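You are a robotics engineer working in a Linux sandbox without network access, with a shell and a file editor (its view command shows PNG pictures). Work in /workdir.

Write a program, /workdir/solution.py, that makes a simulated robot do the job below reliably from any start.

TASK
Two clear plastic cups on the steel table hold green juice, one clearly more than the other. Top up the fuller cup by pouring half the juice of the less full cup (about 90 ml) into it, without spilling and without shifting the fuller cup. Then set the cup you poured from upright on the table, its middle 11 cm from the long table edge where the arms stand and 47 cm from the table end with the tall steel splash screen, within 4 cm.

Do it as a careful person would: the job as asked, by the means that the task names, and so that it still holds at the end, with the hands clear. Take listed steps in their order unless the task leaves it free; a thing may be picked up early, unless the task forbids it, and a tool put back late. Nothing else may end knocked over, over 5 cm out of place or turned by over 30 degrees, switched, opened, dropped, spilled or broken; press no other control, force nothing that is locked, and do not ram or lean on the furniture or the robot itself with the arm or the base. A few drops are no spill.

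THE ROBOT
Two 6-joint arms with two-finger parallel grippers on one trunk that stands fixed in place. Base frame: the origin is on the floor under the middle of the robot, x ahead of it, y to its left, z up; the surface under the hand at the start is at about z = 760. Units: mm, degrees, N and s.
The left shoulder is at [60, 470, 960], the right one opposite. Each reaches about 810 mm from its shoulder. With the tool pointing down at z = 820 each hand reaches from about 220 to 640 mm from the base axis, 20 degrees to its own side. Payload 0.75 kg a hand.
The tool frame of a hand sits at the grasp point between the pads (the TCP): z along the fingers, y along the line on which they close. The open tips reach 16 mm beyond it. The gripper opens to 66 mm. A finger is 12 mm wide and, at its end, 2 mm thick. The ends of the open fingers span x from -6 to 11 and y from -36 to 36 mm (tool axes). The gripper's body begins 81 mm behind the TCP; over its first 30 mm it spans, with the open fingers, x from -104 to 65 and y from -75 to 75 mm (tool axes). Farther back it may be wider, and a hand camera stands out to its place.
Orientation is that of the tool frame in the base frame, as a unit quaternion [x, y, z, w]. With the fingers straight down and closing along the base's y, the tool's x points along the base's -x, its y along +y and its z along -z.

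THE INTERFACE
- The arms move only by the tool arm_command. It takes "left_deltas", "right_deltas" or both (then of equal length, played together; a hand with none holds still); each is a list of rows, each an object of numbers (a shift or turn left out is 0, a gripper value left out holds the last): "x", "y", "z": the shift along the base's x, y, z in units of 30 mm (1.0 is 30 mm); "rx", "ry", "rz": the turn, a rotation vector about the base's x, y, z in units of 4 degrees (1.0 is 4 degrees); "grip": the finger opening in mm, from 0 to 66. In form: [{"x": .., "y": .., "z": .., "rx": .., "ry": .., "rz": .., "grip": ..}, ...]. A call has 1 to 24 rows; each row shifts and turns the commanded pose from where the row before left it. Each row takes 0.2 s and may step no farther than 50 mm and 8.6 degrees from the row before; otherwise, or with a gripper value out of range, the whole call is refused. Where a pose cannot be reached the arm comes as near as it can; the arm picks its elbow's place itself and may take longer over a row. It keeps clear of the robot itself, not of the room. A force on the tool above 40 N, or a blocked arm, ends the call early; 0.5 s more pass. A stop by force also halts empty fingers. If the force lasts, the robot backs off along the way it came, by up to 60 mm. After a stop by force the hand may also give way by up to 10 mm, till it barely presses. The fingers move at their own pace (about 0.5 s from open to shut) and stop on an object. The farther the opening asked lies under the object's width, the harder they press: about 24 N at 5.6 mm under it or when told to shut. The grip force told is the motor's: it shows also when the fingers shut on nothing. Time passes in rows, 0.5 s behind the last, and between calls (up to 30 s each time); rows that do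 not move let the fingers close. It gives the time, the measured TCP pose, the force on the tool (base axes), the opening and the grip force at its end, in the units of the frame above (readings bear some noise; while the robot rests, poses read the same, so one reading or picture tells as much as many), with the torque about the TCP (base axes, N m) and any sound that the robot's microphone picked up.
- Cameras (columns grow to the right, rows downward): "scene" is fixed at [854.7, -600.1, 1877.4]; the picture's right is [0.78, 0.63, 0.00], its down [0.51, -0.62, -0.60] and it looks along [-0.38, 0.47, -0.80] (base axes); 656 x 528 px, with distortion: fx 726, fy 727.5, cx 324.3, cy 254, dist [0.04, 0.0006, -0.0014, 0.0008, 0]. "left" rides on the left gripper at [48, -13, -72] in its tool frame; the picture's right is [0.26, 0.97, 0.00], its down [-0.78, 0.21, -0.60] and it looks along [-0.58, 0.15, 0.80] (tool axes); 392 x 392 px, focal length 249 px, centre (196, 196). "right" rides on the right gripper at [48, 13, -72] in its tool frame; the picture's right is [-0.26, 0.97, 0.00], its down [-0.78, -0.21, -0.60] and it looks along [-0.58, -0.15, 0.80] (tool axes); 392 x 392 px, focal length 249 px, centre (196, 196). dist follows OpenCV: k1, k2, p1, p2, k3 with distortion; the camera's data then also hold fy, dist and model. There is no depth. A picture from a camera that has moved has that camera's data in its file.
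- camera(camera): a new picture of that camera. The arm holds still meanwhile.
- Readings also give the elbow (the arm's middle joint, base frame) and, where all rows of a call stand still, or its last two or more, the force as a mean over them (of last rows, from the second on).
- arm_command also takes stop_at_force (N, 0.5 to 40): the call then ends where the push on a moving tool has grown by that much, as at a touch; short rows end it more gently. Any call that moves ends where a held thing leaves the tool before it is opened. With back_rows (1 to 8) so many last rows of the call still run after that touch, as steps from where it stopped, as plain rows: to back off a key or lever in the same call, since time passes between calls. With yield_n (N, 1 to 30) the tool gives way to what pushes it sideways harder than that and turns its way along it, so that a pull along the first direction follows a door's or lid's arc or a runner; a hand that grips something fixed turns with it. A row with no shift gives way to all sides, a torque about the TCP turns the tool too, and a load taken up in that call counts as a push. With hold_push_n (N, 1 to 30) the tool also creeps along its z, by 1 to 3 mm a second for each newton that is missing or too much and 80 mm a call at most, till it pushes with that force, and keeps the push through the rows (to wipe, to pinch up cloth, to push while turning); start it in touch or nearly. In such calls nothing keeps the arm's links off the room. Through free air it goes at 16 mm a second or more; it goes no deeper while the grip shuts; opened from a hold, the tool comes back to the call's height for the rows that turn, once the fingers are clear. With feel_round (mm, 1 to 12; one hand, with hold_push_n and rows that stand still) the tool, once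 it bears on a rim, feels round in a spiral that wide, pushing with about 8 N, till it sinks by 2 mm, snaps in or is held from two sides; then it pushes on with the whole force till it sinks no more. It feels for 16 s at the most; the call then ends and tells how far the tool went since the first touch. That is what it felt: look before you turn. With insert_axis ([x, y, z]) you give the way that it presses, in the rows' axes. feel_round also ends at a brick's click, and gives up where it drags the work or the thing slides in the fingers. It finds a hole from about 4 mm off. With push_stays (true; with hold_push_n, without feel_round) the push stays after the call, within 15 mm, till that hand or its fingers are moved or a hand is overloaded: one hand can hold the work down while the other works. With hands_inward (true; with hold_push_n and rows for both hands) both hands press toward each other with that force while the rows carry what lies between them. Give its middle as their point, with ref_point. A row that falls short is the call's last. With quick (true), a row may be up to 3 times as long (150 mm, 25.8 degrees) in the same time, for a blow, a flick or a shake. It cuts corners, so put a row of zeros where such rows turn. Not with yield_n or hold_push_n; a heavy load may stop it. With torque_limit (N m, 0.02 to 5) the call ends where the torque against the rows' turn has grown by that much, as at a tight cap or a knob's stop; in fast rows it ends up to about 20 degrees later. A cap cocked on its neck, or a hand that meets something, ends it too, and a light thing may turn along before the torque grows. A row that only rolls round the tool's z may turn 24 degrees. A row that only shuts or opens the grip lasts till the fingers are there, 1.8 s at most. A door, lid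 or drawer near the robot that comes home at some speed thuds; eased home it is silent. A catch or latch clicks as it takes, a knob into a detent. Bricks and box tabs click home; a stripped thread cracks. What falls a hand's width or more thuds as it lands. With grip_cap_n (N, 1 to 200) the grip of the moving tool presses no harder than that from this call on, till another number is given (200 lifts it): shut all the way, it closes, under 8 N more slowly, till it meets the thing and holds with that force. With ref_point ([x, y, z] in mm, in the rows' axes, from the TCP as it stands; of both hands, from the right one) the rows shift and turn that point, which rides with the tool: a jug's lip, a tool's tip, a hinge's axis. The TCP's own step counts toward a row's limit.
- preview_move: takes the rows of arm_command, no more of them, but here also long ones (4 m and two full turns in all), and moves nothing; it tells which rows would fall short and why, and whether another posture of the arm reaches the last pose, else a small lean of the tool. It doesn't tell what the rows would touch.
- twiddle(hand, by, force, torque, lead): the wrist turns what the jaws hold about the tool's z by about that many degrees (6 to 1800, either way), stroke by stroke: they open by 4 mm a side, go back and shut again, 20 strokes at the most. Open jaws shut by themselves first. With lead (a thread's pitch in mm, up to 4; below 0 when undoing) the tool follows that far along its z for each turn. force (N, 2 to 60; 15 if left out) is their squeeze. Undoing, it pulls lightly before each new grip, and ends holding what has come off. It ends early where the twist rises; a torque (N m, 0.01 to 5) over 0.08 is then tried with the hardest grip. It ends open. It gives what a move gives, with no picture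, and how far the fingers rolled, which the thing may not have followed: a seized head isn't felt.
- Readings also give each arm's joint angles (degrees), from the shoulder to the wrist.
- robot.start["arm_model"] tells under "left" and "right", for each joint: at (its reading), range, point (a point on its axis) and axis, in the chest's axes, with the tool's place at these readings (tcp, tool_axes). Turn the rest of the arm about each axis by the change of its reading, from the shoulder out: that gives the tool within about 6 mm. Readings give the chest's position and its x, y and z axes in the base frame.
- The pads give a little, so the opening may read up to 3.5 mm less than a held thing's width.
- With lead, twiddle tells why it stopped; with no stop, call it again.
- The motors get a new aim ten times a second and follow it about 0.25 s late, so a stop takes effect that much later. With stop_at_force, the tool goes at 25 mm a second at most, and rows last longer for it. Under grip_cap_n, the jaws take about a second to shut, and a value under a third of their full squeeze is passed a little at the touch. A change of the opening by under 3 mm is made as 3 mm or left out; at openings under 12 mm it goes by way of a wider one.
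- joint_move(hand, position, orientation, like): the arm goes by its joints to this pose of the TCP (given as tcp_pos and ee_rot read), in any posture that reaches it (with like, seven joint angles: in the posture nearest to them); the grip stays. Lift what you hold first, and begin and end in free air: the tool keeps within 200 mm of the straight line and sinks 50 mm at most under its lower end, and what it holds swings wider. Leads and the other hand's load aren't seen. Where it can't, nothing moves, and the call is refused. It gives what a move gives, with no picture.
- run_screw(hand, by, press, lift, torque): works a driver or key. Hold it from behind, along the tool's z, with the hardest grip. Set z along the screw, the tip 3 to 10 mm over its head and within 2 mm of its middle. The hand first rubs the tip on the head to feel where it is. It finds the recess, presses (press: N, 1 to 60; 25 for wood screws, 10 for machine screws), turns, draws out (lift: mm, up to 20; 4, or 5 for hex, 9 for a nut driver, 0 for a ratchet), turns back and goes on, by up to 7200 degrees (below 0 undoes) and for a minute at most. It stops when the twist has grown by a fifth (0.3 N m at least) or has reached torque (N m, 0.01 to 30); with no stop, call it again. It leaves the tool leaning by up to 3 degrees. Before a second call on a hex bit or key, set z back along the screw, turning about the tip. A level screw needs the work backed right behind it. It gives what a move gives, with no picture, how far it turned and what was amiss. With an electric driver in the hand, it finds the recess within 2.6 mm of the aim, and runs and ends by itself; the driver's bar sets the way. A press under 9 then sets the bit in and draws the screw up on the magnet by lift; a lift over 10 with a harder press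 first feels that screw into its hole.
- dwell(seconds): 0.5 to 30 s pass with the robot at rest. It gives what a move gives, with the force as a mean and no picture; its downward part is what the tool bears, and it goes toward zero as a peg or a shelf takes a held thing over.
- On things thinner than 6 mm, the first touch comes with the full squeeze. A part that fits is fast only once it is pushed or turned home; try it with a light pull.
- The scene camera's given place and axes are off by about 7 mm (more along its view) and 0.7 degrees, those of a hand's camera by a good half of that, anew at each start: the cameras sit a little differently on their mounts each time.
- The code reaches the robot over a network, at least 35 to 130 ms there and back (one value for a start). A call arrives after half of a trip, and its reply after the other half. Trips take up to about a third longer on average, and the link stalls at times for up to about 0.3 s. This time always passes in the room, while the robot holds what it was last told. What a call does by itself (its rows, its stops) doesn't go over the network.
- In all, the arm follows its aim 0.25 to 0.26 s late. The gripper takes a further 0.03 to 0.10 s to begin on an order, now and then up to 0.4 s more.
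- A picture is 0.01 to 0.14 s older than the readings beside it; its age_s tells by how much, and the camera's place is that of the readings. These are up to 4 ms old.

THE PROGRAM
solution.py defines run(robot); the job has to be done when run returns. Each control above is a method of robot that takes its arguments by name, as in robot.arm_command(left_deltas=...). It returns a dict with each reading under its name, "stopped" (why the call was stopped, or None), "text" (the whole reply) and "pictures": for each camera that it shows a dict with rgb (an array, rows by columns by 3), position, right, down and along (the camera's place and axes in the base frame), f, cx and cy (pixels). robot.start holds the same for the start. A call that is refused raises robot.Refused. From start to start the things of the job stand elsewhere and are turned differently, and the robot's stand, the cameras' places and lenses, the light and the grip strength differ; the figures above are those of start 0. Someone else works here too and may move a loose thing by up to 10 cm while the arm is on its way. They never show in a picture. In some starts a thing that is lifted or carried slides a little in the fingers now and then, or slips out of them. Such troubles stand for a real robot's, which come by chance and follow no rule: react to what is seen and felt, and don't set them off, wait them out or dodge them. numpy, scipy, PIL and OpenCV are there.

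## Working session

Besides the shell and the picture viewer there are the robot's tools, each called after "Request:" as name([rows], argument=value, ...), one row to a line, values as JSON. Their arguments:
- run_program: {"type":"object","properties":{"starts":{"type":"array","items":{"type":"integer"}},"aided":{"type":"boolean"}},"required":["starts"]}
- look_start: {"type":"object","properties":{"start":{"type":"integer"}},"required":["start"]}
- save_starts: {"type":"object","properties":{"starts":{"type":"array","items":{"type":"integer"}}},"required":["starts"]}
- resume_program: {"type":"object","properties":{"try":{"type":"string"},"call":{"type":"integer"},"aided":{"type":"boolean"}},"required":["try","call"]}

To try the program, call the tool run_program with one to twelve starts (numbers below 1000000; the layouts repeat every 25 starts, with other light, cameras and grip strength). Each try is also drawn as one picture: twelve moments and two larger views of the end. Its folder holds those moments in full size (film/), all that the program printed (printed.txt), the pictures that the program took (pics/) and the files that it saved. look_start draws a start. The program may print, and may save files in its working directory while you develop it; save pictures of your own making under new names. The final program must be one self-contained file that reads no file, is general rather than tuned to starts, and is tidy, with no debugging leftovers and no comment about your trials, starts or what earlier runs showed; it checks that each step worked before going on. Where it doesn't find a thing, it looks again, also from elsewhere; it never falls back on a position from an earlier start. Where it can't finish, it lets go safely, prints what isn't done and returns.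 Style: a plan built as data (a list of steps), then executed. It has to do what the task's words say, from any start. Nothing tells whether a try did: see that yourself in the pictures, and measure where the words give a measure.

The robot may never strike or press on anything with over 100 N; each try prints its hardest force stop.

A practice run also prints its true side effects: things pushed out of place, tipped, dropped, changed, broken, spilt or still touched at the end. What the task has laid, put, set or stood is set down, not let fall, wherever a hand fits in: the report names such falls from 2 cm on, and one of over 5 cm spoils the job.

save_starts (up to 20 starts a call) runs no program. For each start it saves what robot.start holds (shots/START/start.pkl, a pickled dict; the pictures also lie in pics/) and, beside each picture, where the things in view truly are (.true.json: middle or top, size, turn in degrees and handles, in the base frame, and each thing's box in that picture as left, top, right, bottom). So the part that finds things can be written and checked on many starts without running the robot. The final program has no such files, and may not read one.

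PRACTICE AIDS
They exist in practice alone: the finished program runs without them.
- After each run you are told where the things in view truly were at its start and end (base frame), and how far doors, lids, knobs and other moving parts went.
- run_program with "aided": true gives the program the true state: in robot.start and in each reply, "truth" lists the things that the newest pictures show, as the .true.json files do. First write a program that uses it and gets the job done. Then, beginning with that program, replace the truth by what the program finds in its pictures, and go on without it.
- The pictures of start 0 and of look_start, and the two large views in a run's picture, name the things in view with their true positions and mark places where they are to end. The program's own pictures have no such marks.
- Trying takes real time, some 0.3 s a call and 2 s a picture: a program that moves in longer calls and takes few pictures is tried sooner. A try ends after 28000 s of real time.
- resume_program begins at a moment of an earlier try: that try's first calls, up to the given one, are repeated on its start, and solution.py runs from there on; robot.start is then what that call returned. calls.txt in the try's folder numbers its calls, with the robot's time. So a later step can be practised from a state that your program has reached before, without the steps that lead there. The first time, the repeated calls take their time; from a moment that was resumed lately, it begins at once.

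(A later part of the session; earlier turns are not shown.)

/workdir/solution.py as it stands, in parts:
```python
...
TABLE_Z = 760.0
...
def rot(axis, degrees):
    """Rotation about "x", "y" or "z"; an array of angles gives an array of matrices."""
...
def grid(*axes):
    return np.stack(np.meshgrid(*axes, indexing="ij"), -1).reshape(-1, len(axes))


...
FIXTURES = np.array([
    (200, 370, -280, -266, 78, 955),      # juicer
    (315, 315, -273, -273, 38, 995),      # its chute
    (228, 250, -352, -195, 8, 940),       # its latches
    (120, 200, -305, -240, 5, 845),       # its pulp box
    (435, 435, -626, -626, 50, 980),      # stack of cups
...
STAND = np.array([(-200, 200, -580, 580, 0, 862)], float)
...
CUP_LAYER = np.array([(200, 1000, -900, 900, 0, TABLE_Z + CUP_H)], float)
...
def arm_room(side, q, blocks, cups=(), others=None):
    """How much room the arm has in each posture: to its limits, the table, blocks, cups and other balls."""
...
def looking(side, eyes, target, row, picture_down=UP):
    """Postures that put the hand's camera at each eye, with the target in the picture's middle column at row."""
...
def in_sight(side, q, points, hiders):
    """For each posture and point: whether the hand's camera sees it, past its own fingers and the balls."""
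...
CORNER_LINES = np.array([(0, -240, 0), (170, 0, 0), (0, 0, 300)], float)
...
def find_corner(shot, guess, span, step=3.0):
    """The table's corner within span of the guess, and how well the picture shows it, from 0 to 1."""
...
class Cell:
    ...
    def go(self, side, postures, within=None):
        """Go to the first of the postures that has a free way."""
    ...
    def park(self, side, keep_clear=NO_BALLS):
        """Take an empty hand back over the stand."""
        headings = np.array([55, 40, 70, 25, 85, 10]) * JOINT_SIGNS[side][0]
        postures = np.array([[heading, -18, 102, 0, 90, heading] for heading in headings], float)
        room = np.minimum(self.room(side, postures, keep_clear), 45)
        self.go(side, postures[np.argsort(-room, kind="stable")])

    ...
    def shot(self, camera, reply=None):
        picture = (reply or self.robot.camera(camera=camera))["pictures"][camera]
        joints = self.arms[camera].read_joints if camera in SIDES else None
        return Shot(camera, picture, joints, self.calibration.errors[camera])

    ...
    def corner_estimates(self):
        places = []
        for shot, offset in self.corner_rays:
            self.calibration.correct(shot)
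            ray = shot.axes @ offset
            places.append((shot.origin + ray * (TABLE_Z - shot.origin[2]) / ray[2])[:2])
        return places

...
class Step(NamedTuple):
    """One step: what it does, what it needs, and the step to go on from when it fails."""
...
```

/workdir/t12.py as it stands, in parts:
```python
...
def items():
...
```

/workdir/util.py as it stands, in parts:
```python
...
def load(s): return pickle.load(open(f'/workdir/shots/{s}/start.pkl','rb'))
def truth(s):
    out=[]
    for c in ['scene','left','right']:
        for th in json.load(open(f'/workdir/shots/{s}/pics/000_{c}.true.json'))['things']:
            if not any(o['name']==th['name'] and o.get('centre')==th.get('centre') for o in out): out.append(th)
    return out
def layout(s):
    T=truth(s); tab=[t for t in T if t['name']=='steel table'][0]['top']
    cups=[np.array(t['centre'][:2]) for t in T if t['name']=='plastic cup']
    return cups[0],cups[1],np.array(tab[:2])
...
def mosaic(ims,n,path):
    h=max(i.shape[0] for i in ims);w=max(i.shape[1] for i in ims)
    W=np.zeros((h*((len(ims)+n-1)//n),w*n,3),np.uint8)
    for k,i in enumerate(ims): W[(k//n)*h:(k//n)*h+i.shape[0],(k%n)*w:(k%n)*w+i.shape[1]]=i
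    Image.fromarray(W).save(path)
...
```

```bash
cd /workdir; python3 -c "
import util
for s in (14,):
  print(util.layout(s))
  for t in util.truth(s): print({k:v for k,v in t.items() if k in('name','centre','top','size','turn')})
"; cat src/e_kin.py
```

```text
(array([382., 136.]), array([448., -22.]), array([610., 100.]))
{'name': 'plastic cup', 'centre': [382.0, 136.0, 823.0], 'size': [95.0, 95.0, 125.0]}
{'name': 'plastic cup', 'centre': [448.0, -22.0, 823.0], 'size': [95.0, 95.0, 125.0]}
{'name': 'steel table', 'top': [610.0, 100.0, 760.0], 'size': [940.0, 580.0]}
{'name': 'right juicer latch', 'centre': [539.0, 283.0, 890.0]}
{'name': 'wiping cloth', 'centre': [432.0, -198.0, 777.0]}
{'name': 'juicer lid', 'centre': [562.0, 367.0, 947.0], 'size': [162.0, 254.0, 90.0]}
{'name': 'pulp lump', 'centre': [458.0, 351.0, 795.0], 'size': [26.0, 26.0, 18.0]}
{'name': 'pulp box', 'centre': [456.0, 367.0, 805.0], 'size': [68.0, 99.0, 72.0]}
{'name': 'pulp lump', 'centre': [455.0, 371.0, 792.0], 'size': [26.0, 26.0, 18.0]}
{'name': 'juicer strainer', 'centre': [590.0, 361.0, 889.0], 'size': [114.0, 111.0, 38.0]}
{'name': 'left juicer latch', 'centre': [539.0, 451.0, 890.0]}


SIDES = ("left", "right")
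SHOULDER = {"left": np.array([60.0, 470.0, 960.0]), "right": np.array([60.0, -470.0, 960.0])}
UPPER_ARM, FOREARM, HAND, ELBOW_OFFSET = 305.9, 300.0, 199.8, 11.31
PRESS = 22.0  # an upward force, in newtons, that the joints' friction does not account for
JOINT_SIGNS = {"left": np.array([-1, 1, 1, -1, 1, -1]), "right": np.ones(6)}

# Balls that cover a hand: x, y, z in its tool frame, and radius.
HAND_BALLS = np.array([(2, y, z, r) for y, z, r in [(28, 6, 12), (34, -22, 17), (40, -54, 24), (50, -100, 33)]
                       for y in (-y, y)]
                      + [(0, 0, -105, 36), (46, 0, -84, 24), (-45, 0, -112, 26), (-80, 0, -104, 36),
                         (0, 0, -150, 44), (0, 0, -200, 50)], float)
FINGER_BALLS = 6


def arm_pose(side, q):
    """Elbow, wrist, TCP and tool axes for joint angles q, or for rows of them."""
    q = np.asarray(q, float)
    base = rot("z", q[..., 0])
    elbow = SHOULDER[side] + UPPER_ARM * (base @ rot("y", q[..., 1] + ELBOW_OFFSET))[..., 2]
    forearm = base @ rot("y", q[..., 1] + q[..., 2])
    wrist = elbow + FOREARM * forearm[..., 2]
    tool = forearm @ rot("z", q[..., 3]) @ rot("y", q[..., 4]) @ rot("z", q[..., 5])
    return elbow, wrist, wrist + HAND * tool[..., 2], tool


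def joints_for(side, tcp, tool):
    """Joint angles for a pose of the tool, or for rows of them. Out of reach, the elbow is straight."""
    x, y, z = np.moveaxis(tcp - HAND * tool[..., 2] - SHOULDER[side], -1, 0)
    cosine = np.clip((x * x + y * y + z * z - UPPER_ARM ** 2 - FOREARM ** 2) / (2 * UPPER_ARM * FOREARM), -1, 1)
    bend = np.arccos(cosine)
    lift = np.arctan2(np.hypot(x, y), z) - np.arctan2(FOREARM * np.sin(bend), UPPER_ARM + FOREARM * cosine)
    heading, lift, bend = np.degrees([np.arctan2(y, x), lift, bend])
    m = np.swapaxes(rot("z", heading) @ rot("y", lift + bend), -1, -2) @ tool
    wrist = np.degrees([np.arctan2(m[..., 1, 2], m[..., 0, 2]), np.arccos(np.clip(m[..., 2, 2], -1, 1)),
                        np.arctan2(m[..., 2, 1], -m[..., 2, 0])])
    return np.stack([heading, lift - ELBOW_OFFSET, bend + ELBOW_OFFSET, *wrist], -1)


def joint_room(q):
    """How far the joints are from their limits, weighed like millimetres.

    A stretched elbow counts as a limit: there the joints' friction reads as a force that stops the arm.
    """
    _, shoulder, elbow, roll, pitch, spin = np.moveaxis(q, -1, 0)
    return np.min([3 * (70 - shoulder), 3 * (shoulder + 60), 2 * (elbow - 50), 3 * (150 - elbow),
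                   3 * (165 - np.abs(roll)), 2.5 * (pitch - 15), 5 * (124 - pitch), 3 * (171 - np.abs(spin))], 0)


def arm_balls(side, q):
    """Centres and radii of balls that cover the arm, the fingers' first."""
    elbow, wrist, tcp, tool = arm_pose(side, q)
    hand = tcp[..., None, :] + HAND_BALLS[:, :3] @ np.swapaxes(tool, -1, -2)
    links = [elbow + share * (wrist - elbow) for share in (0, 0.2, 0.4, 0.6, 0.8)]
    links += [elbow + share * (SHOULDER[side] - elbow) for share in (0.3, 0.6)]
    return np.concatenate([hand, np.stack(links, -2)], -2), np.r_[HAND_BALLS[:, 3], [45.0] * len(links)]


def camera_mount(side):
    """Place and axes of a hand's camera in its tool frame."""
    sign = 1 if side == "left" else -1
    axes = np.array([[0.26 * sign, 0.97, 0], [-0.78, 0.21 * sign, -0.6], [-0.58, 0.15 * sign, 0.8]]).T
    return np.array([48.0, -13.0 * sign, -72.0]), Rotation.from_matrix(axes).as_matrix()


def between(a, b, steps):
    return np.linspace(np.asarray(a, float), np.asarray(b, float), steps)


class Arm:
    """One arm. Its joint angles are true ones: the readings plus the offsets found by calibration."""

    def __init__(self, robot, side, readings):
        self.robot, self.side, self.readings = robot, side, readings
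        self.offsets, self.trim, self.lean = np.zeros((3, 6))
        self.resync()

    def __getitem__(self, name):
        return self.readings[f"{self.side}_{name}"]

    @property
    def read_joints(self):
        return np.delete(self["joint angles"], 2) * JOINT_SIGNS[self.side]

    @property
    def joints(self):
        return self.read_joints + self.offsets

    @property
    def pose(self):
        return arm_pose(self.side, self.joints)[2:]

    def resync(self):
        """Take the commanded pose to be the one that leaves the arm at rest where it is."""
        self.aim = arm_pose(self.side, self.command_for(self.read_joints))[2:]

    def command_for(self, q):
        """What to command so that the soft joints, with their sag and friction, get to the readings q."""
        reach = (306 * np.sin(np.radians(q[1] + ELBOW_OFFSET)) + 200 * np.sin(np.radians(q[1] + q[2]))) / 400
        sag = np.array([0, -1.5 * reach, -0.25, 0, 0, 0])
        friction = np.array([0.18, 0.25 + 0.9 * abs(reach), 0.48, 0.2, 0.27, 0.24])
        return q + sag + self.trim + friction * self.lean

    def send(self, rows):
        """Gives whether all the rows were run: one that is out of reach ends the call."""
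        self.readings.update(self.robot.arm_command(**{f"{self.side}_deltas": rows}))
        if self.readings["stopped"]:
            self.trim, self.lean = np.zeros((2, 6))
            self.resync()
            raise Stopped(f"the {self.side} arm was stopped: {self.readings['stopped']}")
        if "out of reach" in self.readings["text"]:
            self.resync()
            return False
        return True

    def grip(self, opening):
        self.send([{"grip": float(opening)}, {}])

    def play(self, path, rest=0):
        """One row for each posture of the path, then rows of rest."""
        rows, at = [], self.read_joints
        for q in np.asarray(path) - self.offsets:
            moves = np.abs(q - at) > np.where((q - at) * self.lean < 0, [0.2, 0.3, 0.3, 0.4, 0.4, 0.4], 0.05)
            self.lean = np.where(moves, np.sign(q - at), self.lean)
            at = np.where(moves, q, at)
            tcp, tool = arm_pose(self.side, self.command_for(at))[2:]
            shift, turn = tcp - self.aim[0], turn_of(tool @ self.aim[1].T)
            parts = 1 + int(max(np.linalg.norm(shift) / 48, np.linalg.norm(turn) / 8.3))
            steps = np.r_[shift / 30, turn / 4] / parts
            rows += [dict(zip(("x", "y", "z", "rx", "ry", "rz"), map(float, steps)))] * parts
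            self.aim = tcp, tool
        rows += [{}] * rest
        for chunk in np.array_split(np.arange(len(rows)), 1 + (len(rows) - 1) // 24):
            if not self.send([rows[k] for k in chunk]):
                break
        short = at - self.read_joints
        if np.abs(short).max() > 5:
            self.resync()
        if self.miss(at + self.offsets) > 45:
            raise Stopped(f"the {self.side} arm fell short of its aim")
        return short

    def miss(self, q):
        """How far the tool is from its pose in a posture, with degrees weighed like millimetres."""
        tcp, tool = arm_pose(self.side, [self.joints, q])[2:]
        return max(np.linalg.norm(tcp[1] - tcp[0]), 2.5 * np.linalg.norm(turn_of(tool[1] @ tool[0].T)))

    def follow(self, path, pace=(28.0, 5.0), within=None, rest=0):
        """Go along a dense path of postures, at most so many mm and degrees a row, easing in and out.

        With within (mm), go on correcting till the tool is that near the path's end.
        """
        path = np.vstack([self.joints, path])
        _, _, tcp, tool = arm_pose(self.side, path)
        turns = np.linalg.norm(turn_of(tool[1:] @ np.swapaxes(tool[:-1], 1, 2)), axis=1)
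        cost = np.max([np.linalg.norm(np.diff(tcp, axis=0), axis=1) / pace[0], turns / pace[1],
                       np.abs(np.diff(path, axis=0)).max(1) / (1.6 * pace[1])], 0)
        done = np.r_[0, np.cumsum(cost + 1e-9)]
        rows = int(np.ceil(done[-1] + min(2.0, done[-1])))
        speeds = np.minimum(np.minimum(np.arange(rows) + 1, rows - np.arange(rows)), 3)
        marks = np.cumsum(speeds) / speeds.sum() * done[-1]
        short = self.play(np.stack([np.interp(marks, done, column) for column in path.T], 1), rest)
        for _ in range(5):
            self.trim = np.clip(self.trim + 0.9 * np.clip(short, -0.8, 0.8), -2, 2)
            if within is None or self.miss(path[-1]) < within:
                break
            if self["contact_force"][2] > PRESS:
                self.trim = np.zeros(6)
                raise Stopped(f"the {self.side} hand presses on something")
            short = self.play(path[-1:])

    def straight(self, tcp, tool):
        """The postures along a straight line from here to a pose."""
        start, axes = self.pose
        shares = np.linspace(0, 1, 13)[1:, None]
        tools = Rotation.from_rotvec(np.radians(shares * turn_of(tool @ axes.T))).as_matrix() @ axes
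        return joints_for(self.side, start + shares * (tcp - start), tools)
```

```bash
cd /workdir; cat > t21.py <<'E'
from solution import *
np.set_printoptions(precision=2,suppress=True,linewidth=200)
for c in [(250,540),(250,590),(300,490),(300,590),(300,640),(350,490),(350,540)]:
    c=np.array(c,float); c3=np.r_[c,TABLE_Z]
    blocks=np.vstack([STAND, FIXTURES + np.r_[np.repeat(c, 2), 20, 0],CUP_LAYER])
    G=grid((-120,-60,0,60,120),(-90,-140,-190),(200,250,300,350),np.arange(0,360,20),(70,110,150))
    q=looking('left',c3+G[:,:3],c3,G[:,4],rot('z',G[:,3])[...,0])
    room=arm_room('left',q,blocks)
    marks=(c3+np.linspace(.1,.7,5)[:,None,None]*CORNER_LINES).reshape(-1,3)
    seen=in_sight('left',q,marks,(np.zeros((1,3)),np.zeros(1))).mean(1)
    lever=(G[:,:3]**2).sum(1)/G[:,2]
    m=np.where(room>18,seen-lever/700,-9)
    print(c,(room>18).sum())
    for k in np.argsort(-m)[:5]: print('  ',G[k],'room %.0f seen %.2f lever %.0f'%(room[k],seen[k],lever[k]),q[k].round())
E
python3 t21.py
```

```text
[250. 540.] 891
   [   0 -140  300    0   70] room 29 seen 1.00 lever 365 [-25. -11. 120.  18.  91. -15.]
   [  0 -90 350 240 110] room 27 seen 1.00 lever 373 [-39. -32. 132.  29.  92.  96.]
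   [  0 -90 350 260 150] room 22 seen 1.00 lever 373 [-39. -24. 130.  34.  97.  74.]
   [  0 -90 300 260 110] room 32 seen 0.93 lever 327 [-37. -22. 136.  29.  86.  71.]
   [  0 -90 300 280 110] room 37 seen 0.93 lever 327 [-33. -17. 132.  26.  88.  55.]
[250. 590.] 755
   [   0 -140  300    0   70] room 29 seen 1.00 lever 365 [-15. -14. 123.  21.  88.  -6.]
   [  0 -90 350 240 110] room 27 seen 1.00 lever 373 [-25. -38. 135.  31.  87. 109.]
   [  0 -90 350 260 150] room 22 seen 1.00 lever 373 [-27. -30. 134.  38.  92.  84.]
   [  0 -90 300 260 150] room 19 seen 0.93 lever 327 [-28. -25. 142.  40.  83.  76.]
   [  0 -90 300 280 110] room 37 seen 0.93 lever 327 [-22. -21. 135.  30.  84.  64.]
[300. 490.] 1023
   [   0 -140  300    0   70] room 29 seen 1.00 lever 365 [-29.   2. 106.  17.  94. -18.]
   [  0 -90 350 260 150] room 22 seen 1.00 lever 373 [-40. -10. 118.  33.  96.  72.]
   [  0 -90 350 240 110] room 27 seen 1.00 lever 373 [-41. -18. 121.  28.  90.  93.]
   [  0 -90 300 260 110] room 32 seen 0.93 lever 327 [-39.  -8. 123.  28.  86.  69.]
   [  0 -90 300 260 150] room 19 seen 0.93 lever 327 [-41.  -6. 124.  34.  89.  66.]
[300. 590.] 861
   [   0 -140  300    0   70] room 29 seen 1.00 lever 365 [-13.  -5. 114.  22.  87.  -4.]
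   [  0 -90 350 240 110] room 27 seen 1.00 lever 373 [-19. -28. 129.  31.  81. 112.]
   [  0 -90 350 260 150] room 22 seen 1.00 lever 373 [-22. -20. 127.  39.  86.  87.]
   [  0 -90 300 260 150] room 19 seen 0.93 lever 327 [-23. -16. 134.  42.  79.  79.]
   [  0 -90 300 260 110] room 32 seen 0.93 lever 327 [-20. -18. 132.  34.  77.  84.]
[300. 640.] 811
   [   0 -140  300    0   70] room 29 seen 1.00 lever 365 [ -4.  -6. 115.  24.  84.   4.]
   [  0 -90 350 240 110] room 27 seen 1.00 lever 373 [ -5. -30. 131.  31.  75. 124.]
   [  0 -90 350 260 150] room 22 seen 1.00 lever 373 [-10. -23. 129.  41.  79.  96.]
   [  0 -90 300 260 150] room 19 seen 0.93 lever 327 [-11. -18. 137.  45.  72.  86.]
   [  0 -90 300 260 110] room 32 seen 0.93 lever 327 [ -8. -20. 135.  36.  71.  94.]
[350. 490.] 1029
   [   0 -140  300    0   70] room 29 seen 1.00 lever 365 [-25.  10.  96.  18.  95. -14.]
   [  0 -90 350 260 150] room 22 seen 1.00 lever 373 [-35.  -3. 110.  35.  94.  77.]
   [  0 -90 350 240 110] room 27 seen 1.00 lever 373 [-34. -10. 114.  30.  86.  98.]
   [  0 -90 300 260 110] room 32 seen 0.93 lever 327 [-34.  -1. 115.  30.  84.  74.]
   [  0 -90 300 280 110] room 37 seen 0.93 lever 327 [-31.   4. 109.  27.  89.  57.]
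[350. 540.] 989
   [   0 -140  300    0   70] room 29 seen 1.00 lever 365 [-18.   6. 100.  20.  92.  -8.]
   [  0 -90 350 260 150] room 22 seen 1.00 lever 373 [-27.  -8. 115.  38.  89.  82.]
   [  0 -90 350 240 110] room 27 seen 1.00 lever 373 [-26. -15. 118.  31.  82. 105.]
   [  0 -90 300 260 110] room 32 seen 0.93 lever 327 [-26.  -5. 120.  32.  80.  80.]
   [  0 -90 300 280 110] room 37 seen 0.93 lever 327 [-23.  -0. 114.  30.  85.  63.]
```

```bash
cd /workdir; cat > corner_tail.py <<'E'


import pickle as _pk
def _near(j):
    out=[dict(kind='far',rgb=s.rgb.astype(np.uint8),origin=s.origin,axes=s.axes,focal=s.focal,centre=s.centre,est=e) for e,(s,_) in zip(j.corner_estimates(),j.corner_rays)]
    j.park('right')
    c3=np.r_[j.corner,TABLE_Z]
    for g in [(0,-140,300,0,70),(0,-100,300,260,110),(0,-100,350,240,110),(-60,-140,300,340,90)]:
        q=looking('left',c3+np.array([g[:3]]),c3,np.array([g[4]]),rot('z',g[3])[:,0])
        if j.room('left',q)[0]<15: print('no room',g);continue
        j.go('left',q)
        s=j.shot('left');e,cl=find_corner(s,j.corner,(60,60),2.0)
        out.append(dict(kind=g,rgb=s.rgb.astype(np.uint8),origin=s.origin,axes=s.axes,focal=s.focal,centre=s.centre,est=e[:2],cl=cl))
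    _pk.dump(out,open('corner.pkl','wb'))
PLAN=PLAN[:3]+[Step('near',_near,'near'),PLAN[-1]]
E
cat src/*.py corner_tail.py > solution.py
```

```text
(no output)
```

Request:
run_program(starts=[1114,617,722,310,818,609,621,700], aided=true)

```text
start 1114: the program ran to its end; ended at 67 s after 24 calls; force stops 0; side effects: none; picture: runs/030_start1114/film.png
truly, at the start (base frame, mm): plastic cup middle [382.0, 136.0, 823.0], turned 129.0 degrees; plastic cup middle [448.0, -22.0, 823.0], turned 131.0 degrees; steel table top [610.0, 100.0, 760.0], turned -90.0 degrees; right juicer latch middle [539.0, 283.0, 890.0], turned to 0.0 degrees (shut 0.0, open 28.0); juicer lid middle [562.0, 367.0, 947.0], turned -90.0 degrees; wiping cloth middle [432.0, -198.0, 777.0], its own corners [[451.0, -263.0, 761.0], [510.0, -190.0, 763.0], [424.0, -102.0, 761.0], [384.0, -220.0, 761.0]], 23% lying open; pulp lump middle [458.0, 350.0, 795.0], turned 160.0 degrees; pulp box middle [457.0, 367.0, 805.0], turned -90.0 degrees; pulp lump middle [455.0, 371.0, 792.0], turned 99.0 degrees; juicer strainer middle [590.0, 361.0, 889.0], turned -90.0 degrees; left juicer latch middle [539.0, 451.0, 890.0], turned to 0.0 degrees (shut 0.0, open 28.0)
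truly, at the end (base frame, mm): plastic cup middle [382.0, 136.0, 823.0], turned 129.0 degrees; plastic cup middle [448.0, -22.0, 823.0], turned 131.0 degrees; steel table top [610.0, 100.0, 760.0], turned -90.0 degrees; film roll middle [456.0, -512.0, 1152.0], turned to -0.0 degrees (shut 0.0, open 360.0); right juicer latch middle [539.0, 283.0, 890.0], turned to 0.0 degrees (shut 0.0, open 28.0); sealer plate middle [441.0, -512.0, 944.0], slid to -0.0 (shut 0.0, open 26.0); wiping cloth middle [432.0, -198.0, 777.0], its own corners [[451.0, -263.0, 761.0], [510.0, -190.0, 763.0], [424.0, -102.0, 761.0], [384.0, -220.0, 761.0]], 23% lying open; cup sealer middle [452.0, -508.0, 970.0], turned -90.0 degrees; juicer lid middle [562.0, 367.0, 947.0], turned -90.0 degrees; pulp lump middle [458.0, 350.0, 795.0], turned 160.0 degrees; pulp lump middle [455.0, 371.0, 792.0], turned 99.0 degrees; pulp box middle [457.0, 367.0, 805.0], turned -90.0 degrees; pulp lump middle [458.0, 379.0, 780.0], turned -89.0 degrees; pulp lump middle [488.0, 349.0, 789.0], turned -108.0 degrees; pulp lump middle [487.0, 379.0, 797.0], turned -149.0 degrees; pulp lump middle [486.0, 351.0, 778.0], turned 62.0 degrees
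truly, parts that move: right juicer latch turns from 0 (shut) to 28 (open) degrees: 0 at the start, 0 to 0 on the way, 0 at the end; left juicer latch turns from 0 (shut) to 28 (open) degrees: 0 at the start, 0 to 0 on the way, 0 at the end; juicer speed dial turns from 0 (shut) to 90 (open) degrees: 0 at the start, 0 to 0 on the way, 0 at the end; film roll turns from 0 (shut) to 360 (open) degrees: -0 at the start, -0 to -0 on the way, -0 at the end; tool drawer slides from 0 (shut) to 340 (open) mm: 0 at the start, 0 to 0 on the way, 0 at the end; sealer plate slides from 0 (shut) to 26 (open) mm: -0 at the start, -0 to -0 on the way, -0 at the end

start 617: the program ran to its end; ended at 97 s after 31 calls; force stops 0; side effects: none; picture: runs/030_start617/film.png
truly, at the start (base frame, mm): plastic cup middle [555.0, 205.0, 823.0], turned 178.0 degrees; plastic cup middle [439.0, -7.0, 823.0], turned -46.0 degrees; steel table top [610.0, 100.0, 760.0], turned -90.0 degrees; juicer lid middle [562.0, 367.0, 947.0], turned -90.0 degrees; left juicer latch middle [539.0, 451.0, 890.0], turned to 0.0 degrees (shut 0.0, open 28.0); right juicer latch middle [539.0, 283.0, 890.0], turned to 0.0 degrees (shut 0.0, open 28.0); juicer strainer middle [590.0, 361.0, 889.0], turned -90.0 degrees; yellow power lead middle [495.0, 630.0, 1003.0]; pulp box middle [457.0, 367.0, 805.0], turned -90.0 degrees; juicer middle [584.0, 367.0, 835.0], turned -90.0 degrees; plastic cup middle [591.0, 504.0, 823.0], turned 110.0 degrees; wiping cloth middle [432.0, -198.0, 777.0], its own corners [[451.0, -263.0, 761.0], [510.0, -190.0, 763.0], [424.0, -102.0, 761.0], [384.0, -220.0, 761.0]], 23% lying open; juicer speed dial middle [683.0, 423.0, 830.0],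 turned to 0.0 degrees (shut 0.0, open 90.0); plastic cup middle [743.0, 367.0, 823.0], turned 90.0 degrees
truly, at the end (base frame, mm): plastic cup middle [555.0, 205.0, 823.0], turned 178.0 degrees; plastic cup middle [439.0, -7.0, 823.0], turned -46.0 degrees; steel table top [610.0, 100.0, 760.0], turned -90.0 degrees; film roll middle [456.0, -512.0, 1152.0], turned to -0.0 degrees (shut 0.0, open 360.0); right juicer latch middle [539.0, 283.0, 890.0], turned to 0.0 degrees (shut 0.0, open 28.0); sealer plate middle [441.0, -512.0, 944.0], slid to -0.0 (shut 0.0, open 26.0); wiping cloth middle [432.0, -198.0, 777.0], its own corners [[451.0, -263.0, 761.0], [510.0, -190.0, 763.0], [424.0, -102.0, 761.0], [384.0, -220.0, 761.0]], 23% lying open; cup sealer middle [452.0, -508.0, 970.0], turned -90.0 degrees; juicer lid middle [562.0, 367.0, 947.0], turned -90.0 degrees; pulp lump middle [458.0, 350.0, 795.0], turned 160.0 degrees; pulp lump middle [455.0, 371.0, 792.0], turned 99.0 degrees; pulp box middle [457.0, 367.0, 805.0], turned -90.0 degrees; pulp lump middle [458.0, 379.0, 780.0], turned -89.0 degrees; pulp lump middle [488.0, 349.0, 789.0], turned -108.0 degrees; pulp lump middle [487.0, 379.0, 797.0], turned -149.0 degrees; pulp lump middle [486.0, 351.0, 778.0], turned 62.0 degrees
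truly, parts that move: left juicer latch turns from 0 (shut) to 28 (open) degrees: 0 at the start, 0 to 0 on the way, 0 at the end; right juicer latch turns from 0 (shut) to 28 (open) degrees: 0 at the start, 0 to 0 on the way, 0 at the end; juicer speed dial turns from 0 (shut) to 90 (open) degrees: 0 at the start, 0 to 0 on the way, 0 at the end; film roll turns from 0 (shut) to 360 (open) degrees: -0 at the start, -0 to -0 on the way, -0 at the end; tool drawer slides from 0 (shut) to 340 (open) mm: 0 at the start, 0 to 0 on the way, 0 at the end; sealer plate slides from 0 (shut) to 26 (open) mm: -0 at the start, -0 to -0 on the way, -0 at the end

start 722: the program ran to its end; ended at 67 s after 24 calls; force stops 0; side effects: none; picture: runs/030_start722/film.png
truly, at the start (base frame, mm): plastic cup middle [449.0, 79.0, 823.0], turned -9.0 degrees; plastic cup middle [465.0, -61.0, 823.0], turned -17.0 degrees; steel table top [560.0, 50.0, 760.0], turned -90.0 degrees; right juicer latch middle [489.0, 233.0, 890.0], turned to 0.0 degrees (shut 0.0, open 28.0); juicer lid middle [512.0, 317.0, 947.0], turned -90.0 degrees; pulp lump middle [408.0, 300.0, 795.0], turned 160.0 degrees; juicer strainer middle [540.0, 311.0, 889.0], turned -90.0 degrees; pulp box middle [407.0, 317.0, 805.0], turned -90.0 degrees; pulp lump middle [405.0, 321.0, 792.0], turned 99.0 degrees; left juicer latch middle [489.0, 401.0, 890.0], turned to 0.0 degrees (shut 0.0, open 28.0); juicer middle [534.0, 317.0, 835.0], turned -90.0 degrees; wiping cloth middle [382.0, -248.0, 777.0], its own corners [[401.0, -313.0, 761.0], [460.0, -240.0, 763.0], [374.0, -152.0, 761.0], [334.0, -270.0, 761.0]], 23% lying open; yellow power lead middle [445.0, 580.0,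 1003.0]; plastic cup middle [541.0, 454.0, 823.0], turned 110.0 degrees
truly, at the end (base frame, mm): plastic cup middle [449.0, 79.0, 823.0], turned -9.0 degrees; plastic cup middle [465.0, -61.0, 823.0], turned -17.0 degrees; steel table top [560.0, 50.0, 760.0], turned -90.0 degrees; juicer lid middle [512.0, 317.0, 947.0], turned -90.0 degrees; right juicer latch middle [489.0, 233.0, 890.0], turned to 0.0 degrees (shut 0.0, open 28.0); wiping cloth middle [382.0, -248.0, 777.0], its own corners [[401.0, -313.0, 761.0], [460.0, -240.0, 763.0], [374.0, -152.0, 761.0], [334.0, -270.0, 761.0]], 23% lying open; pulp lump middle [408.0, 300.0, 795.0], turned 160.0 degrees; pulp lump middle [405.0, 321.0, 792.0], turned 99.0 degrees; pulp box middle [407.0, 317.0, 805.0], turned -90.0 degrees; pulp lump middle [409.0, 300.0, 779.0], turned -39.0 degrees; left juicer latch middle [489.0, 401.0, 890.0], turned to 0.0 degrees (shut 0.0, open 28.0); film roll middle [406.0, -562.0, 1152.0], turned to -0.0 degrees (shut 0.0, open 360.0); pulp lump middle [408.0, 329.0, 780.0], turned -89.0 degrees; pulp lump middle [437.0, 329.0, 797.0], turned -149.0 degrees; pulp lump middle [438.0, 299.0, 789.0], turned -108.0 degrees; juicer strainer middle [540.0, 311.0, 889.0], turned -90.0 degrees
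truly, parts that move: right juicer latch turns from 0 (shut) to 28 (open) degrees: 0 at the start, 0 to 0 on the way, 0 at the end; left juicer latch turns from 0 (shut) to 28 (open) degrees: 0 at the start, 0 to 0 on the way, 0 at the end; juicer speed dial turns from 0 (shut) to 90 (open) degrees: 0 at the start, 0 to 0 on the way, 0 at the end; film roll turns from 0 (shut) to 360 (open) degrees: -0 at the start, -0 to -0 on the way, -0 at the end; sealer drawer slides from 0 (shut) to 125 (open) mm: 0 at the start, 0 to 0 on the way, 0 at the end

start 310: the program ran to its end; ended at 62 s after 22 calls; force stops 0; side effects: none; picture: runs/030_start310/film.png
truly, at the start (base frame, mm): plastic cup middle [408.0, 51.0, 823.0], turned -139.0 degrees; plastic cup middle [477.0, -117.0, 823.0], turned -107.0 degrees; steel table top [560.0, 0.0, 760.0], turned -90.0 degrees; right juicer latch middle [489.0, 183.0, 890.0], turned to 0.0 degrees (shut 0.0, open 28.0); juicer lid middle [512.0, 267.0, 947.0], turned -90.0 degrees; pulp lump middle [408.0, 250.0, 795.0], turned 160.0 degrees; pulp box middle [407.0, 267.0, 805.0], turned -90.0 degrees; pulp lump middle [405.0, 271.0, 792.0], turned 99.0 degrees; juicer strainer middle [540.0, 261.0, 889.0], turned -90.0 degrees; left juicer latch middle [489.0, 351.0, 890.0], turned to 0.0 degrees (shut 0.0, open 28.0); juicer middle [534.0, 267.0, 835.0], turned -90.0 degrees; wiping cloth middle [382.0, -298.0, 777.0], its own corners [[401.0, -363.0, 761.0], [460.0, -290.0, 763.0], [374.0, -202.0, 761.0], [334.0, -320.0, 761.0]], 23% lying open; yellow power lead middle [445.0, 530.0, 1003.0]
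truly, at the end (base frame, mm): plastic cup middle [408.0, 51.0, 823.0], turned -139.0 degrees; plastic cup middle [477.0, -117.0, 823.0], turned -107.0 degrees; steel table top [560.0, 0.0, 760.0], turned -90.0 degrees; juicer lid middle [512.0, 267.0, 947.0], turned -90.0 degrees; right juicer latch middle [489.0, 183.0, 890.0], turned to 0.0 degrees (shut 0.0, open 28.0); left juicer latch middle [489.0, 351.0, 890.0], turned to 0.0 degrees (shut 0.0, open 28.0); pulp lump middle [408.0, 250.0, 795.0], turned 160.0 degrees; pulp lump middle [405.0, 271.0, 792.0], turned 99.0 degrees; pulp box middle [407.0, 267.0, 805.0], turned -90.0 degrees; wiping cloth middle [382.0, -298.0, 777.0], its own corners [[401.0, -363.0, 761.0], [460.0, -290.0, 763.0], [374.0, -202.0, 761.0], [334.0, -320.0, 761.0]], 23% lying open; pulp lump middle [409.0, 250.0, 779.0], turned -39.0 degrees; pulp lump middle [408.0, 279.0, 780.0], turned -89.0 degrees; pulp lump middle [437.0, 279.0, 797.0], turned -149.0 degrees; yellow power lead middle [445.0, 530.0, 1003.0]; pulp lump middle [438.0, 249.0, 789.0], turned -108.0 degrees; juicer strainer middle [540.0, 261.0, 889.0], turned -90.0 degrees
truly, parts that move: right juicer latch turns from 0 (shut) to 28 (open) degrees: 0 at the start, 0 to 0 on the way, 0 at the end; left juicer latch turns from 0 (shut) to 28 (open) degrees: 0 at the start, 0 to 0 on the way, 0 at the end; juicer speed dial turns from 0 (shut) to 90 (open) degrees: 0 at the start, 0 to 0 on the way, 0 at the end; film roll turns from 0 (shut) to 360 (open) degrees: -0 at the start, -0 to -0 on the way, -0 at the end

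start 818: the program ran to its end; ended at 64 s after 23 calls; force stops 0; side effects: none; picture: runs/030_start818/film.png
truly, at the start (base frame, mm): plastic cup middle [353.0, 48.0, 823.0], turned 113.0 degrees; plastic cup middle [493.0, -133.0, 823.0], turned 68.0 degrees; steel table top [560.0, 0.0, 760.0], turned -90.0 degrees; right juicer latch middle [489.0, 183.0, 890.0], turned to 0.0 degrees (shut 0.0, open 28.0); juicer lid middle [512.0, 267.0, 947.0], turned -90.0 degrees; wiping cloth middle [382.0, -298.0, 777.0], its own corners [[401.0, -363.0, 761.0], [460.0, -290.0, 763.0], [374.0, -202.0, 761.0], [334.0, -320.0, 761.0]], 23% lying open; pulp lump middle [408.0, 251.0, 795.0], turned 160.0 degrees; pulp box middle [406.0, 267.0, 805.0], turned -90.0 degrees; pulp lump middle [405.0, 271.0, 792.0], turned 99.0 degrees; juicer strainer middle [540.0, 261.0, 889.0], turned -90.0 degrees; left juicer latch middle [489.0, 351.0, 890.0], turned to 0.0 degrees (shut 0.0, open 28.0); measuring jug middle [585.0, -363.0, 875.0], turned 69.0 degrees; juicer middle [534.0, 267.0, 835.0], turned -90.0 degrees; plastic cup middle [685.0, -86.0, 914.0], turned 75.0 degrees; plastic cup middle [685.0, -86.0, 884.0], turned 75.0 degrees; plastic cup middle [685.0, -86.0, 853.0], turned 75.0 degrees
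truly, at the end (base frame, mm): plastic cup middle [353.0, 48.0, 823.0], turned 113.0 degrees; plastic cup middle [493.0, -133.0, 823.0], turned 68.0 degrees; steel table top [560.0, 0.0, 760.0], turned -90.0 degrees; juicer lid middle [512.0, 267.0, 947.0], turned -90.0 degrees; right juicer latch middle [489.0, 183.0, 890.0], turned to 0.0 degrees (shut 0.0, open 28.0); pulp lump middle [408.0, 251.0, 795.0], turned 160.0 degrees; left juicer latch middle [489.0, 351.0, 890.0], turned to 0.0 degrees (shut 0.0, open 28.0); pulp lump middle [405.0, 271.0, 792.0], turned 99.0 degrees; pulp box middle [406.0, 267.0, 805.0], turned -90.0 degrees; wiping cloth middle [382.0, -298.0, 777.0], its own corners [[401.0, -363.0, 761.0], [460.0, -290.0, 763.0], [374.0, -202.0, 761.0], [334.0, -320.0, 761.0]], 23% lying open; pulp lump middle [408.0, 279.0, 780.0], turned -89.0 degrees; pulp lump middle [437.0, 279.0, 797.0], turned -149.0 degrees; pulp lump middle [438.0, 249.0, 789.0], turned -108.0 degrees; yellow power lead middle [445.0, 530.0, 1003.0]; juicer strainer middle [540.0, 261.0, 889.0], turned -90.0 degrees; pulp lump middle [436.0, 252.0, 778.0], turned 62.0 degrees
truly, parts that move: right juicer latch turns from 0 (shut) to 28 (open) degrees: 0 at the start, 0 to 0 on the way, 0 at the end; left juicer latch turns from 0 (shut) to 28 (open) degrees: 0 at the start, 0 to 0 on the way, 0 at the end; juicer speed dial turns from 0 (shut) to 90 (open) degrees: 0 at the start, 0 to 0 on the way, 0 at the end; film roll turns from 0 (shut) to 360 (open) degrees: -0 at the start, -0 to -0 on the way, -0 at the end

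start 609: the program ran to its end; ended at 68 s after 24 calls; force stops 0; side effects: none; picture: runs/030_start609/film.png
truly, at the start (base frame, mm): plastic cup middle [328.0, 99.0, 823.0], turned -1.0 degrees; plastic cup middle [404.0, -51.0, 823.0], turned -178.0 degrees; steel table top [560.0, 50.0, 760.0], turned -90.0 degrees; right juicer latch middle [489.0, 233.0, 890.0], turned to 0.0 degrees (shut 0.0, open 28.0); juicer lid middle [512.0, 317.0, 947.0], turned -90.0 degrees; pulp lump middle [408.0, 300.0, 795.0], turned 160.0 degrees; juicer strainer middle [540.0, 311.0, 889.0], turned -90.0 degrees; pulp box middle [407.0, 317.0, 805.0], turned -90.0 degrees; left juicer latch middle [489.0, 401.0, 890.0], turned to 0.0 degrees (shut 0.0, open 28.0); juicer middle [534.0, 317.0, 835.0], turned -90.0 degrees; wiping cloth middle [382.0, -248.0, 777.0], its own corners [[401.0, -313.0, 761.0], [460.0, -240.0, 763.0], [374.0, -152.0, 761.0], [334.0, -270.0, 761.0]], 23% lying open; plastic cup middle [685.0, -36.0, 914.0], turned 75.0 degrees; yellow power lead middle [445.0, 580.0, 1003.0]; plastic cup middle [685.0, -36.0, 884.0], turned 75.0 degrees; measuring jug middle [585.0, -313.0, 875.0], turned 69.0 degrees
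truly, at the end (base frame, mm): plastic cup middle [328.0, 99.0, 823.0], turned -1.0 degrees; plastic cup middle [404.0, -51.0, 823.0], turned -178.0 degrees; steel table top [560.0, 50.0, 760.0], turned -90.0 degrees; juicer lid middle [512.0, 317.0, 947.0], turned -90.0 degrees; right juicer latch middle [489.0, 233.0, 890.0], turned to 0.0 degrees (shut 0.0, open 28.0); pulp lump middle [408.0, 300.0, 795.0], turned 160.0 degrees; wiping cloth middle [382.0, -248.0, 777.0], its own corners [[401.0, -313.0, 761.0], [460.0, -240.0, 763.0], [374.0, -152.0, 761.0], [334.0, -270.0, 761.0]], 23% lying open; pulp lump middle [405.0, 321.0, 792.0], turned 99.0 degrees; pulp box middle [407.0, 317.0, 805.0], turned -90.0 degrees; pulp lump middle [409.0, 300.0, 779.0], turned -39.0 degrees; left juicer latch middle [489.0, 401.0, 890.0], turned to 0.0 degrees (shut 0.0, open 28.0); film roll middle [406.0, -562.0, 1152.0], turned to -0.0 degrees (shut 0.0, open 360.0); pulp lump middle [408.0, 329.0, 780.0], turned -89.0 degrees; pulp lump middle [437.0, 329.0, 797.0], turned -149.0 degrees; pulp lump middle [438.0, 299.0, 789.0], turned -108.0 degrees; juicer strainer middle [540.0, 311.0, 889.0], turned -90.0 degrees
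truly, parts that move: right juicer latch turns from 0 (shut) to 28 (open) degrees: 0 at the start, 0 to 0 on the way, 0 at the end; left juicer latch turns from 0 (shut) to 28 (open) degrees: 0 at the start, 0 to 0 on the way, 0 at the end; juicer speed dial turns from 0 (shut) to 90 (open) degrees: 0 at the start, 0 to 0 on the way, 0 at the end; film roll turns from 0 (shut) to 360 (open) degrees: -0 at the start, -0 to -0 on the way, -0 at the end

start 621: the program ran to its end; ended at 60 s after 22 calls; force stops 0; side effects: none; picture: runs/030_start621/film.png
truly, at the start (base frame, mm): plastic cup middle [410.0, -46.0, 823.0], turned -31.0 degrees; plastic cup middle [597.0, -156.0, 823.0], turned -158.0 degrees; steel table top [660.0, -50.0, 760.0], turned -90.0 degrees; right juicer latch middle [589.0, 133.0, 890.0], turned to 0.0 degrees (shut 0.0, open 28.0); juicer lid middle [612.0, 217.0, 947.0], turned -90.0 degrees; pulp lump middle [508.0, 201.0, 795.0], turned 160.0 degrees; pulp lump middle [505.0, 221.0, 792.0], turned 99.0 degrees; pulp box middle [506.0, 217.0, 805.0], turned -90.0 degrees; pulp lump middle [509.0, 200.0, 779.0], turned -39.0 degrees; pulp lump middle [508.0, 229.0, 780.0], turned -89.0 degrees; left juicer latch middle [589.0, 301.0, 890.0], turned to 0.0 degrees (shut 0.0, open 28.0); juicer strainer middle [640.0, 211.0, 889.0], turned -90.0 degrees
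truly, at the end (base frame, mm): plastic cup middle [410.0, -46.0, 823.0], turned -31.0 degrees; plastic cup middle [597.0, -156.0, 823.0], turned -158.0 degrees; steel table top [660.0, -50.0, 760.0], turned -90.0 degrees; yellow power lead middle [545.0, 480.0, 1003.0]; pulp lump middle [505.0, 221.0, 792.0], turned 99.0 degrees; pulp lump middle [508.0, 201.0, 795.0], turned 160.0 degrees; wiping cloth middle [482.0, -348.0, 777.0], its own corners [[501.0, -413.0, 761.0], [560.0, -340.0, 763.0], [474.0, -252.0, 761.0], [434.0, -370.0, 761.0]], 23% lying open; juicer lid middle [612.0, 217.0, 947.0], turned -90.0 degrees; pulp box middle [506.0, 217.0, 805.0], turned -90.0 degrees; pulp lump middle [508.0, 229.0, 780.0], turned -89.0 degrees; left juicer latch middle [589.0, 301.0, 890.0], turned to 0.0 degrees (shut 0.0, open 28.0); pulp lump middle [509.0, 200.0, 779.0], turned -39.0 degrees; pulp lump middle [537.0, 229.0, 797.0], turned -149.0 degrees; right juicer latch middle [589.0, 133.0, 890.0], turned to 0.0 degrees (shut 0.0, open 28.0); pulp lump middle [538.0, 199.0, 789.0], turned -108.0 degrees; pulp lump middle [537.0, 233.0, 782.0], turned 10.0 degrees
truly, parts that move: right juicer latch turns from 0 (shut) to 28 (open) degrees: 0 at the start, 0 to 0 on the way, 0 at the end; left juicer latch turns from 0 (shut) to 28 (open) degrees: 0 at the start, 0 to 0 on the way, 0 at the end; tool drawer slides from 0 (shut) to 340 (open) mm: 0 at the start, 0 to 0 on the way, 0 at the end

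start 700: the program ran to its end; ended at 63 s after 23 calls; force stops 0; side effects: none; picture: runs/030_start700/film.png
truly, at the start (base frame, mm): plastic cup middle [399.0, 13.0, 823.0], turned 128.0 degrees; plastic cup middle [522.0, -172.0, 823.0], turned -53.0 degrees; steel table top [610.0, -50.0, 760.0], turned -90.0 degrees; right juicer latch middle [539.0, 133.0, 890.0], turned to 0.0 degrees (shut 0.0, open 28.0); juicer lid middle [562.0, 217.0, 947.0], turned -90.0 degrees; pulp lump middle [458.0, 200.0, 795.0], turned 160.0 degrees; pulp lump middle [455.0, 221.0, 792.0], turned 99.0 degrees; pulp box middle [457.0, 217.0, 805.0], turned -90.0 degrees; pulp lump middle [458.0, 229.0, 780.0], turned -89.0 degrees; left juicer latch middle [539.0, 301.0, 890.0], turned to 0.0 degrees (shut 0.0, open 28.0); juicer strainer middle [590.0, 211.0, 889.0], turned -90.0 degrees; juicer middle [584.0, 217.0, 835.0], turned -90.0 degrees; wiping cloth middle [432.0, -348.0, 777.0], its own corners [[451.0, -413.0, 761.0], [510.0, -340.0, 763.0], [424.0, -252.0, 761.0], [384.0, -370.0, 761.0]], 23% lying open; yellow power lead middle [495.0, 480.0, 1003.0]
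truly, at the end (base frame, mm): plastic cup middle [399.0, 13.0, 823.0], turned 128.0 degrees; plastic cup middle [522.0, -172.0, 823.0], turned -53.0 degrees; steel table top [610.0, -50.0, 760.0], turned -90.0 degrees; juicer lid middle [562.0, 217.0, 947.0], turned -90.0 degrees; yellow power lead middle [495.0, 480.0, 1003.0]; left juicer latch middle [539.0, 301.0, 890.0], turned to 0.0 degrees (shut 0.0, open 28.0); pulp lump middle [455.0, 221.0, 792.0], turned 99.0 degrees; pulp lump middle [458.0, 200.0, 795.0], turned 160.0 degrees; pulp box middle [457.0, 217.0, 805.0], turned -90.0 degrees; right juicer latch middle [539.0, 133.0, 890.0], turned to 0.0 degrees (shut 0.0, open 28.0); pulp lump middle [458.0, 229.0, 780.0], turned -89.0 degrees; pulp lump middle [459.0, 200.0, 779.0], turned -39.0 degrees; pulp lump middle [487.0, 229.0, 797.0], turned -149.0 degrees; wiping cloth middle [432.0, -348.0, 777.0], its own corners [[451.0, -413.0, 761.0], [510.0, -340.0, 763.0], [424.0, -252.0, 761.0], [384.0, -370.0, 761.0]], 23% lying open; pulp lump middle [488.0, 199.0, 789.0], turned -108.0 degrees; pulp lump middle [487.0, 232.0, 782.0], turned 10.0 degrees
truly, parts that move: right juicer latch turns from 0 (shut) to 28 (open) degrees: 0 at the start, 0 to 0 on the way, 0 at the end; left juicer latch turns from 0 (shut) to 28 (open) degrees: 0 at the start, 0 to 0 on the way, 0 at the end; tool drawer slides from 0 (shut) to 340 (open) mm: 0 at the start, 0 to 0 on the way, 0 at the end
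```

```bash
cd /workdir; cat src/*.py > solution.py; cat > t22.py <<'E'
import glob,re,pickle,numpy as np,util,cv2,sys
from solution import *
ims=[]
for f in sorted(glob.glob('runs/030*/corner.pkl')):
    s=int(re.search(r'start(\d+)',f).group(1)); c=util.layout(s%25)[2]+[-310,540]
    D=pickle.load(open(f,'rb'))
    print(s,c,' '.join('%s(%4.0f %4.0f)%s'%('f' if d['kind']=='far' else 'n',*(d['est']-c),'%.2f'%d['cl'] if 'cl' in d else '') for d in D))
    if s in (1114,617,310):
      for d in D[-4:]:
        im=d['rgb'].copy()
        def pr(X):
            l=(X-d['origin'])@d['axes'];return tuple((l[:2]/l[2]*d['focal']+d['centre']).round().astype(int))
        cv2.circle(im,pr(np.r_[c,760]),3,(255,0,0),1);cv2.circle(im,pr(np.r_[d['est'],760]),3,(0,0,255),1)
        ims.append(im)
util.mosaic(ims,4,'pics/cn.png')
E
python3 t22.py
```

```text
1114 [300. 640.] f(  -0  -13) f(   6   22) f(   3   41) n(   7    2)0.42 n( -55  -28)0.00 n(  11  -14)0.38 n(   9   -0)0.28
310 [250. 540.] f(  -0   -2) f(  -2    9) n(   3   -4)0.43 n( -61  -56)0.00 n(  -7   -8)0.37 n(   7    4)0.31
609 [250. 590.] f(  17  -25) f(   8    8) f(   8  -17) n(   9    5)0.41 n( -47  -81)0.00 n(  11   -7)0.32 n(  13   15)0.31
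617 [300. 640.] f(  -1    2) f(  20   30) f(   6   -1) n(  12   10)0.48 n( -58  -60)0.00 n(   6  -12)0.37 n(  20   18)0.35
621 [350. 490.] f(   8   -4) f(  -4   -4) n(   8  -10)0.44 n( -58  -64)0.00 n(  -0  -10)0.40 n(   8   -2)0.30
700 [300. 490.] f(   0  -11) f(  -6   12) n(  -1    4)0.43 n( -63  -60)0.00 n(  -3   -8)0.35 n(   1    6)0.32
722 [250. 590.] f(  16  -26) f(  -6    0) f( -10  -11) n(  -4   -1)0.43 n( -68  -65)0.00 n( -66    1)0.32 n(  -0    7)0.29
818 [250. 540.] f(   5  -16) f(  20    2) n(   8    5)0.44 n( -48  -67)0.00 n(   6  -17)0.42 n(  10    3)0.34
```

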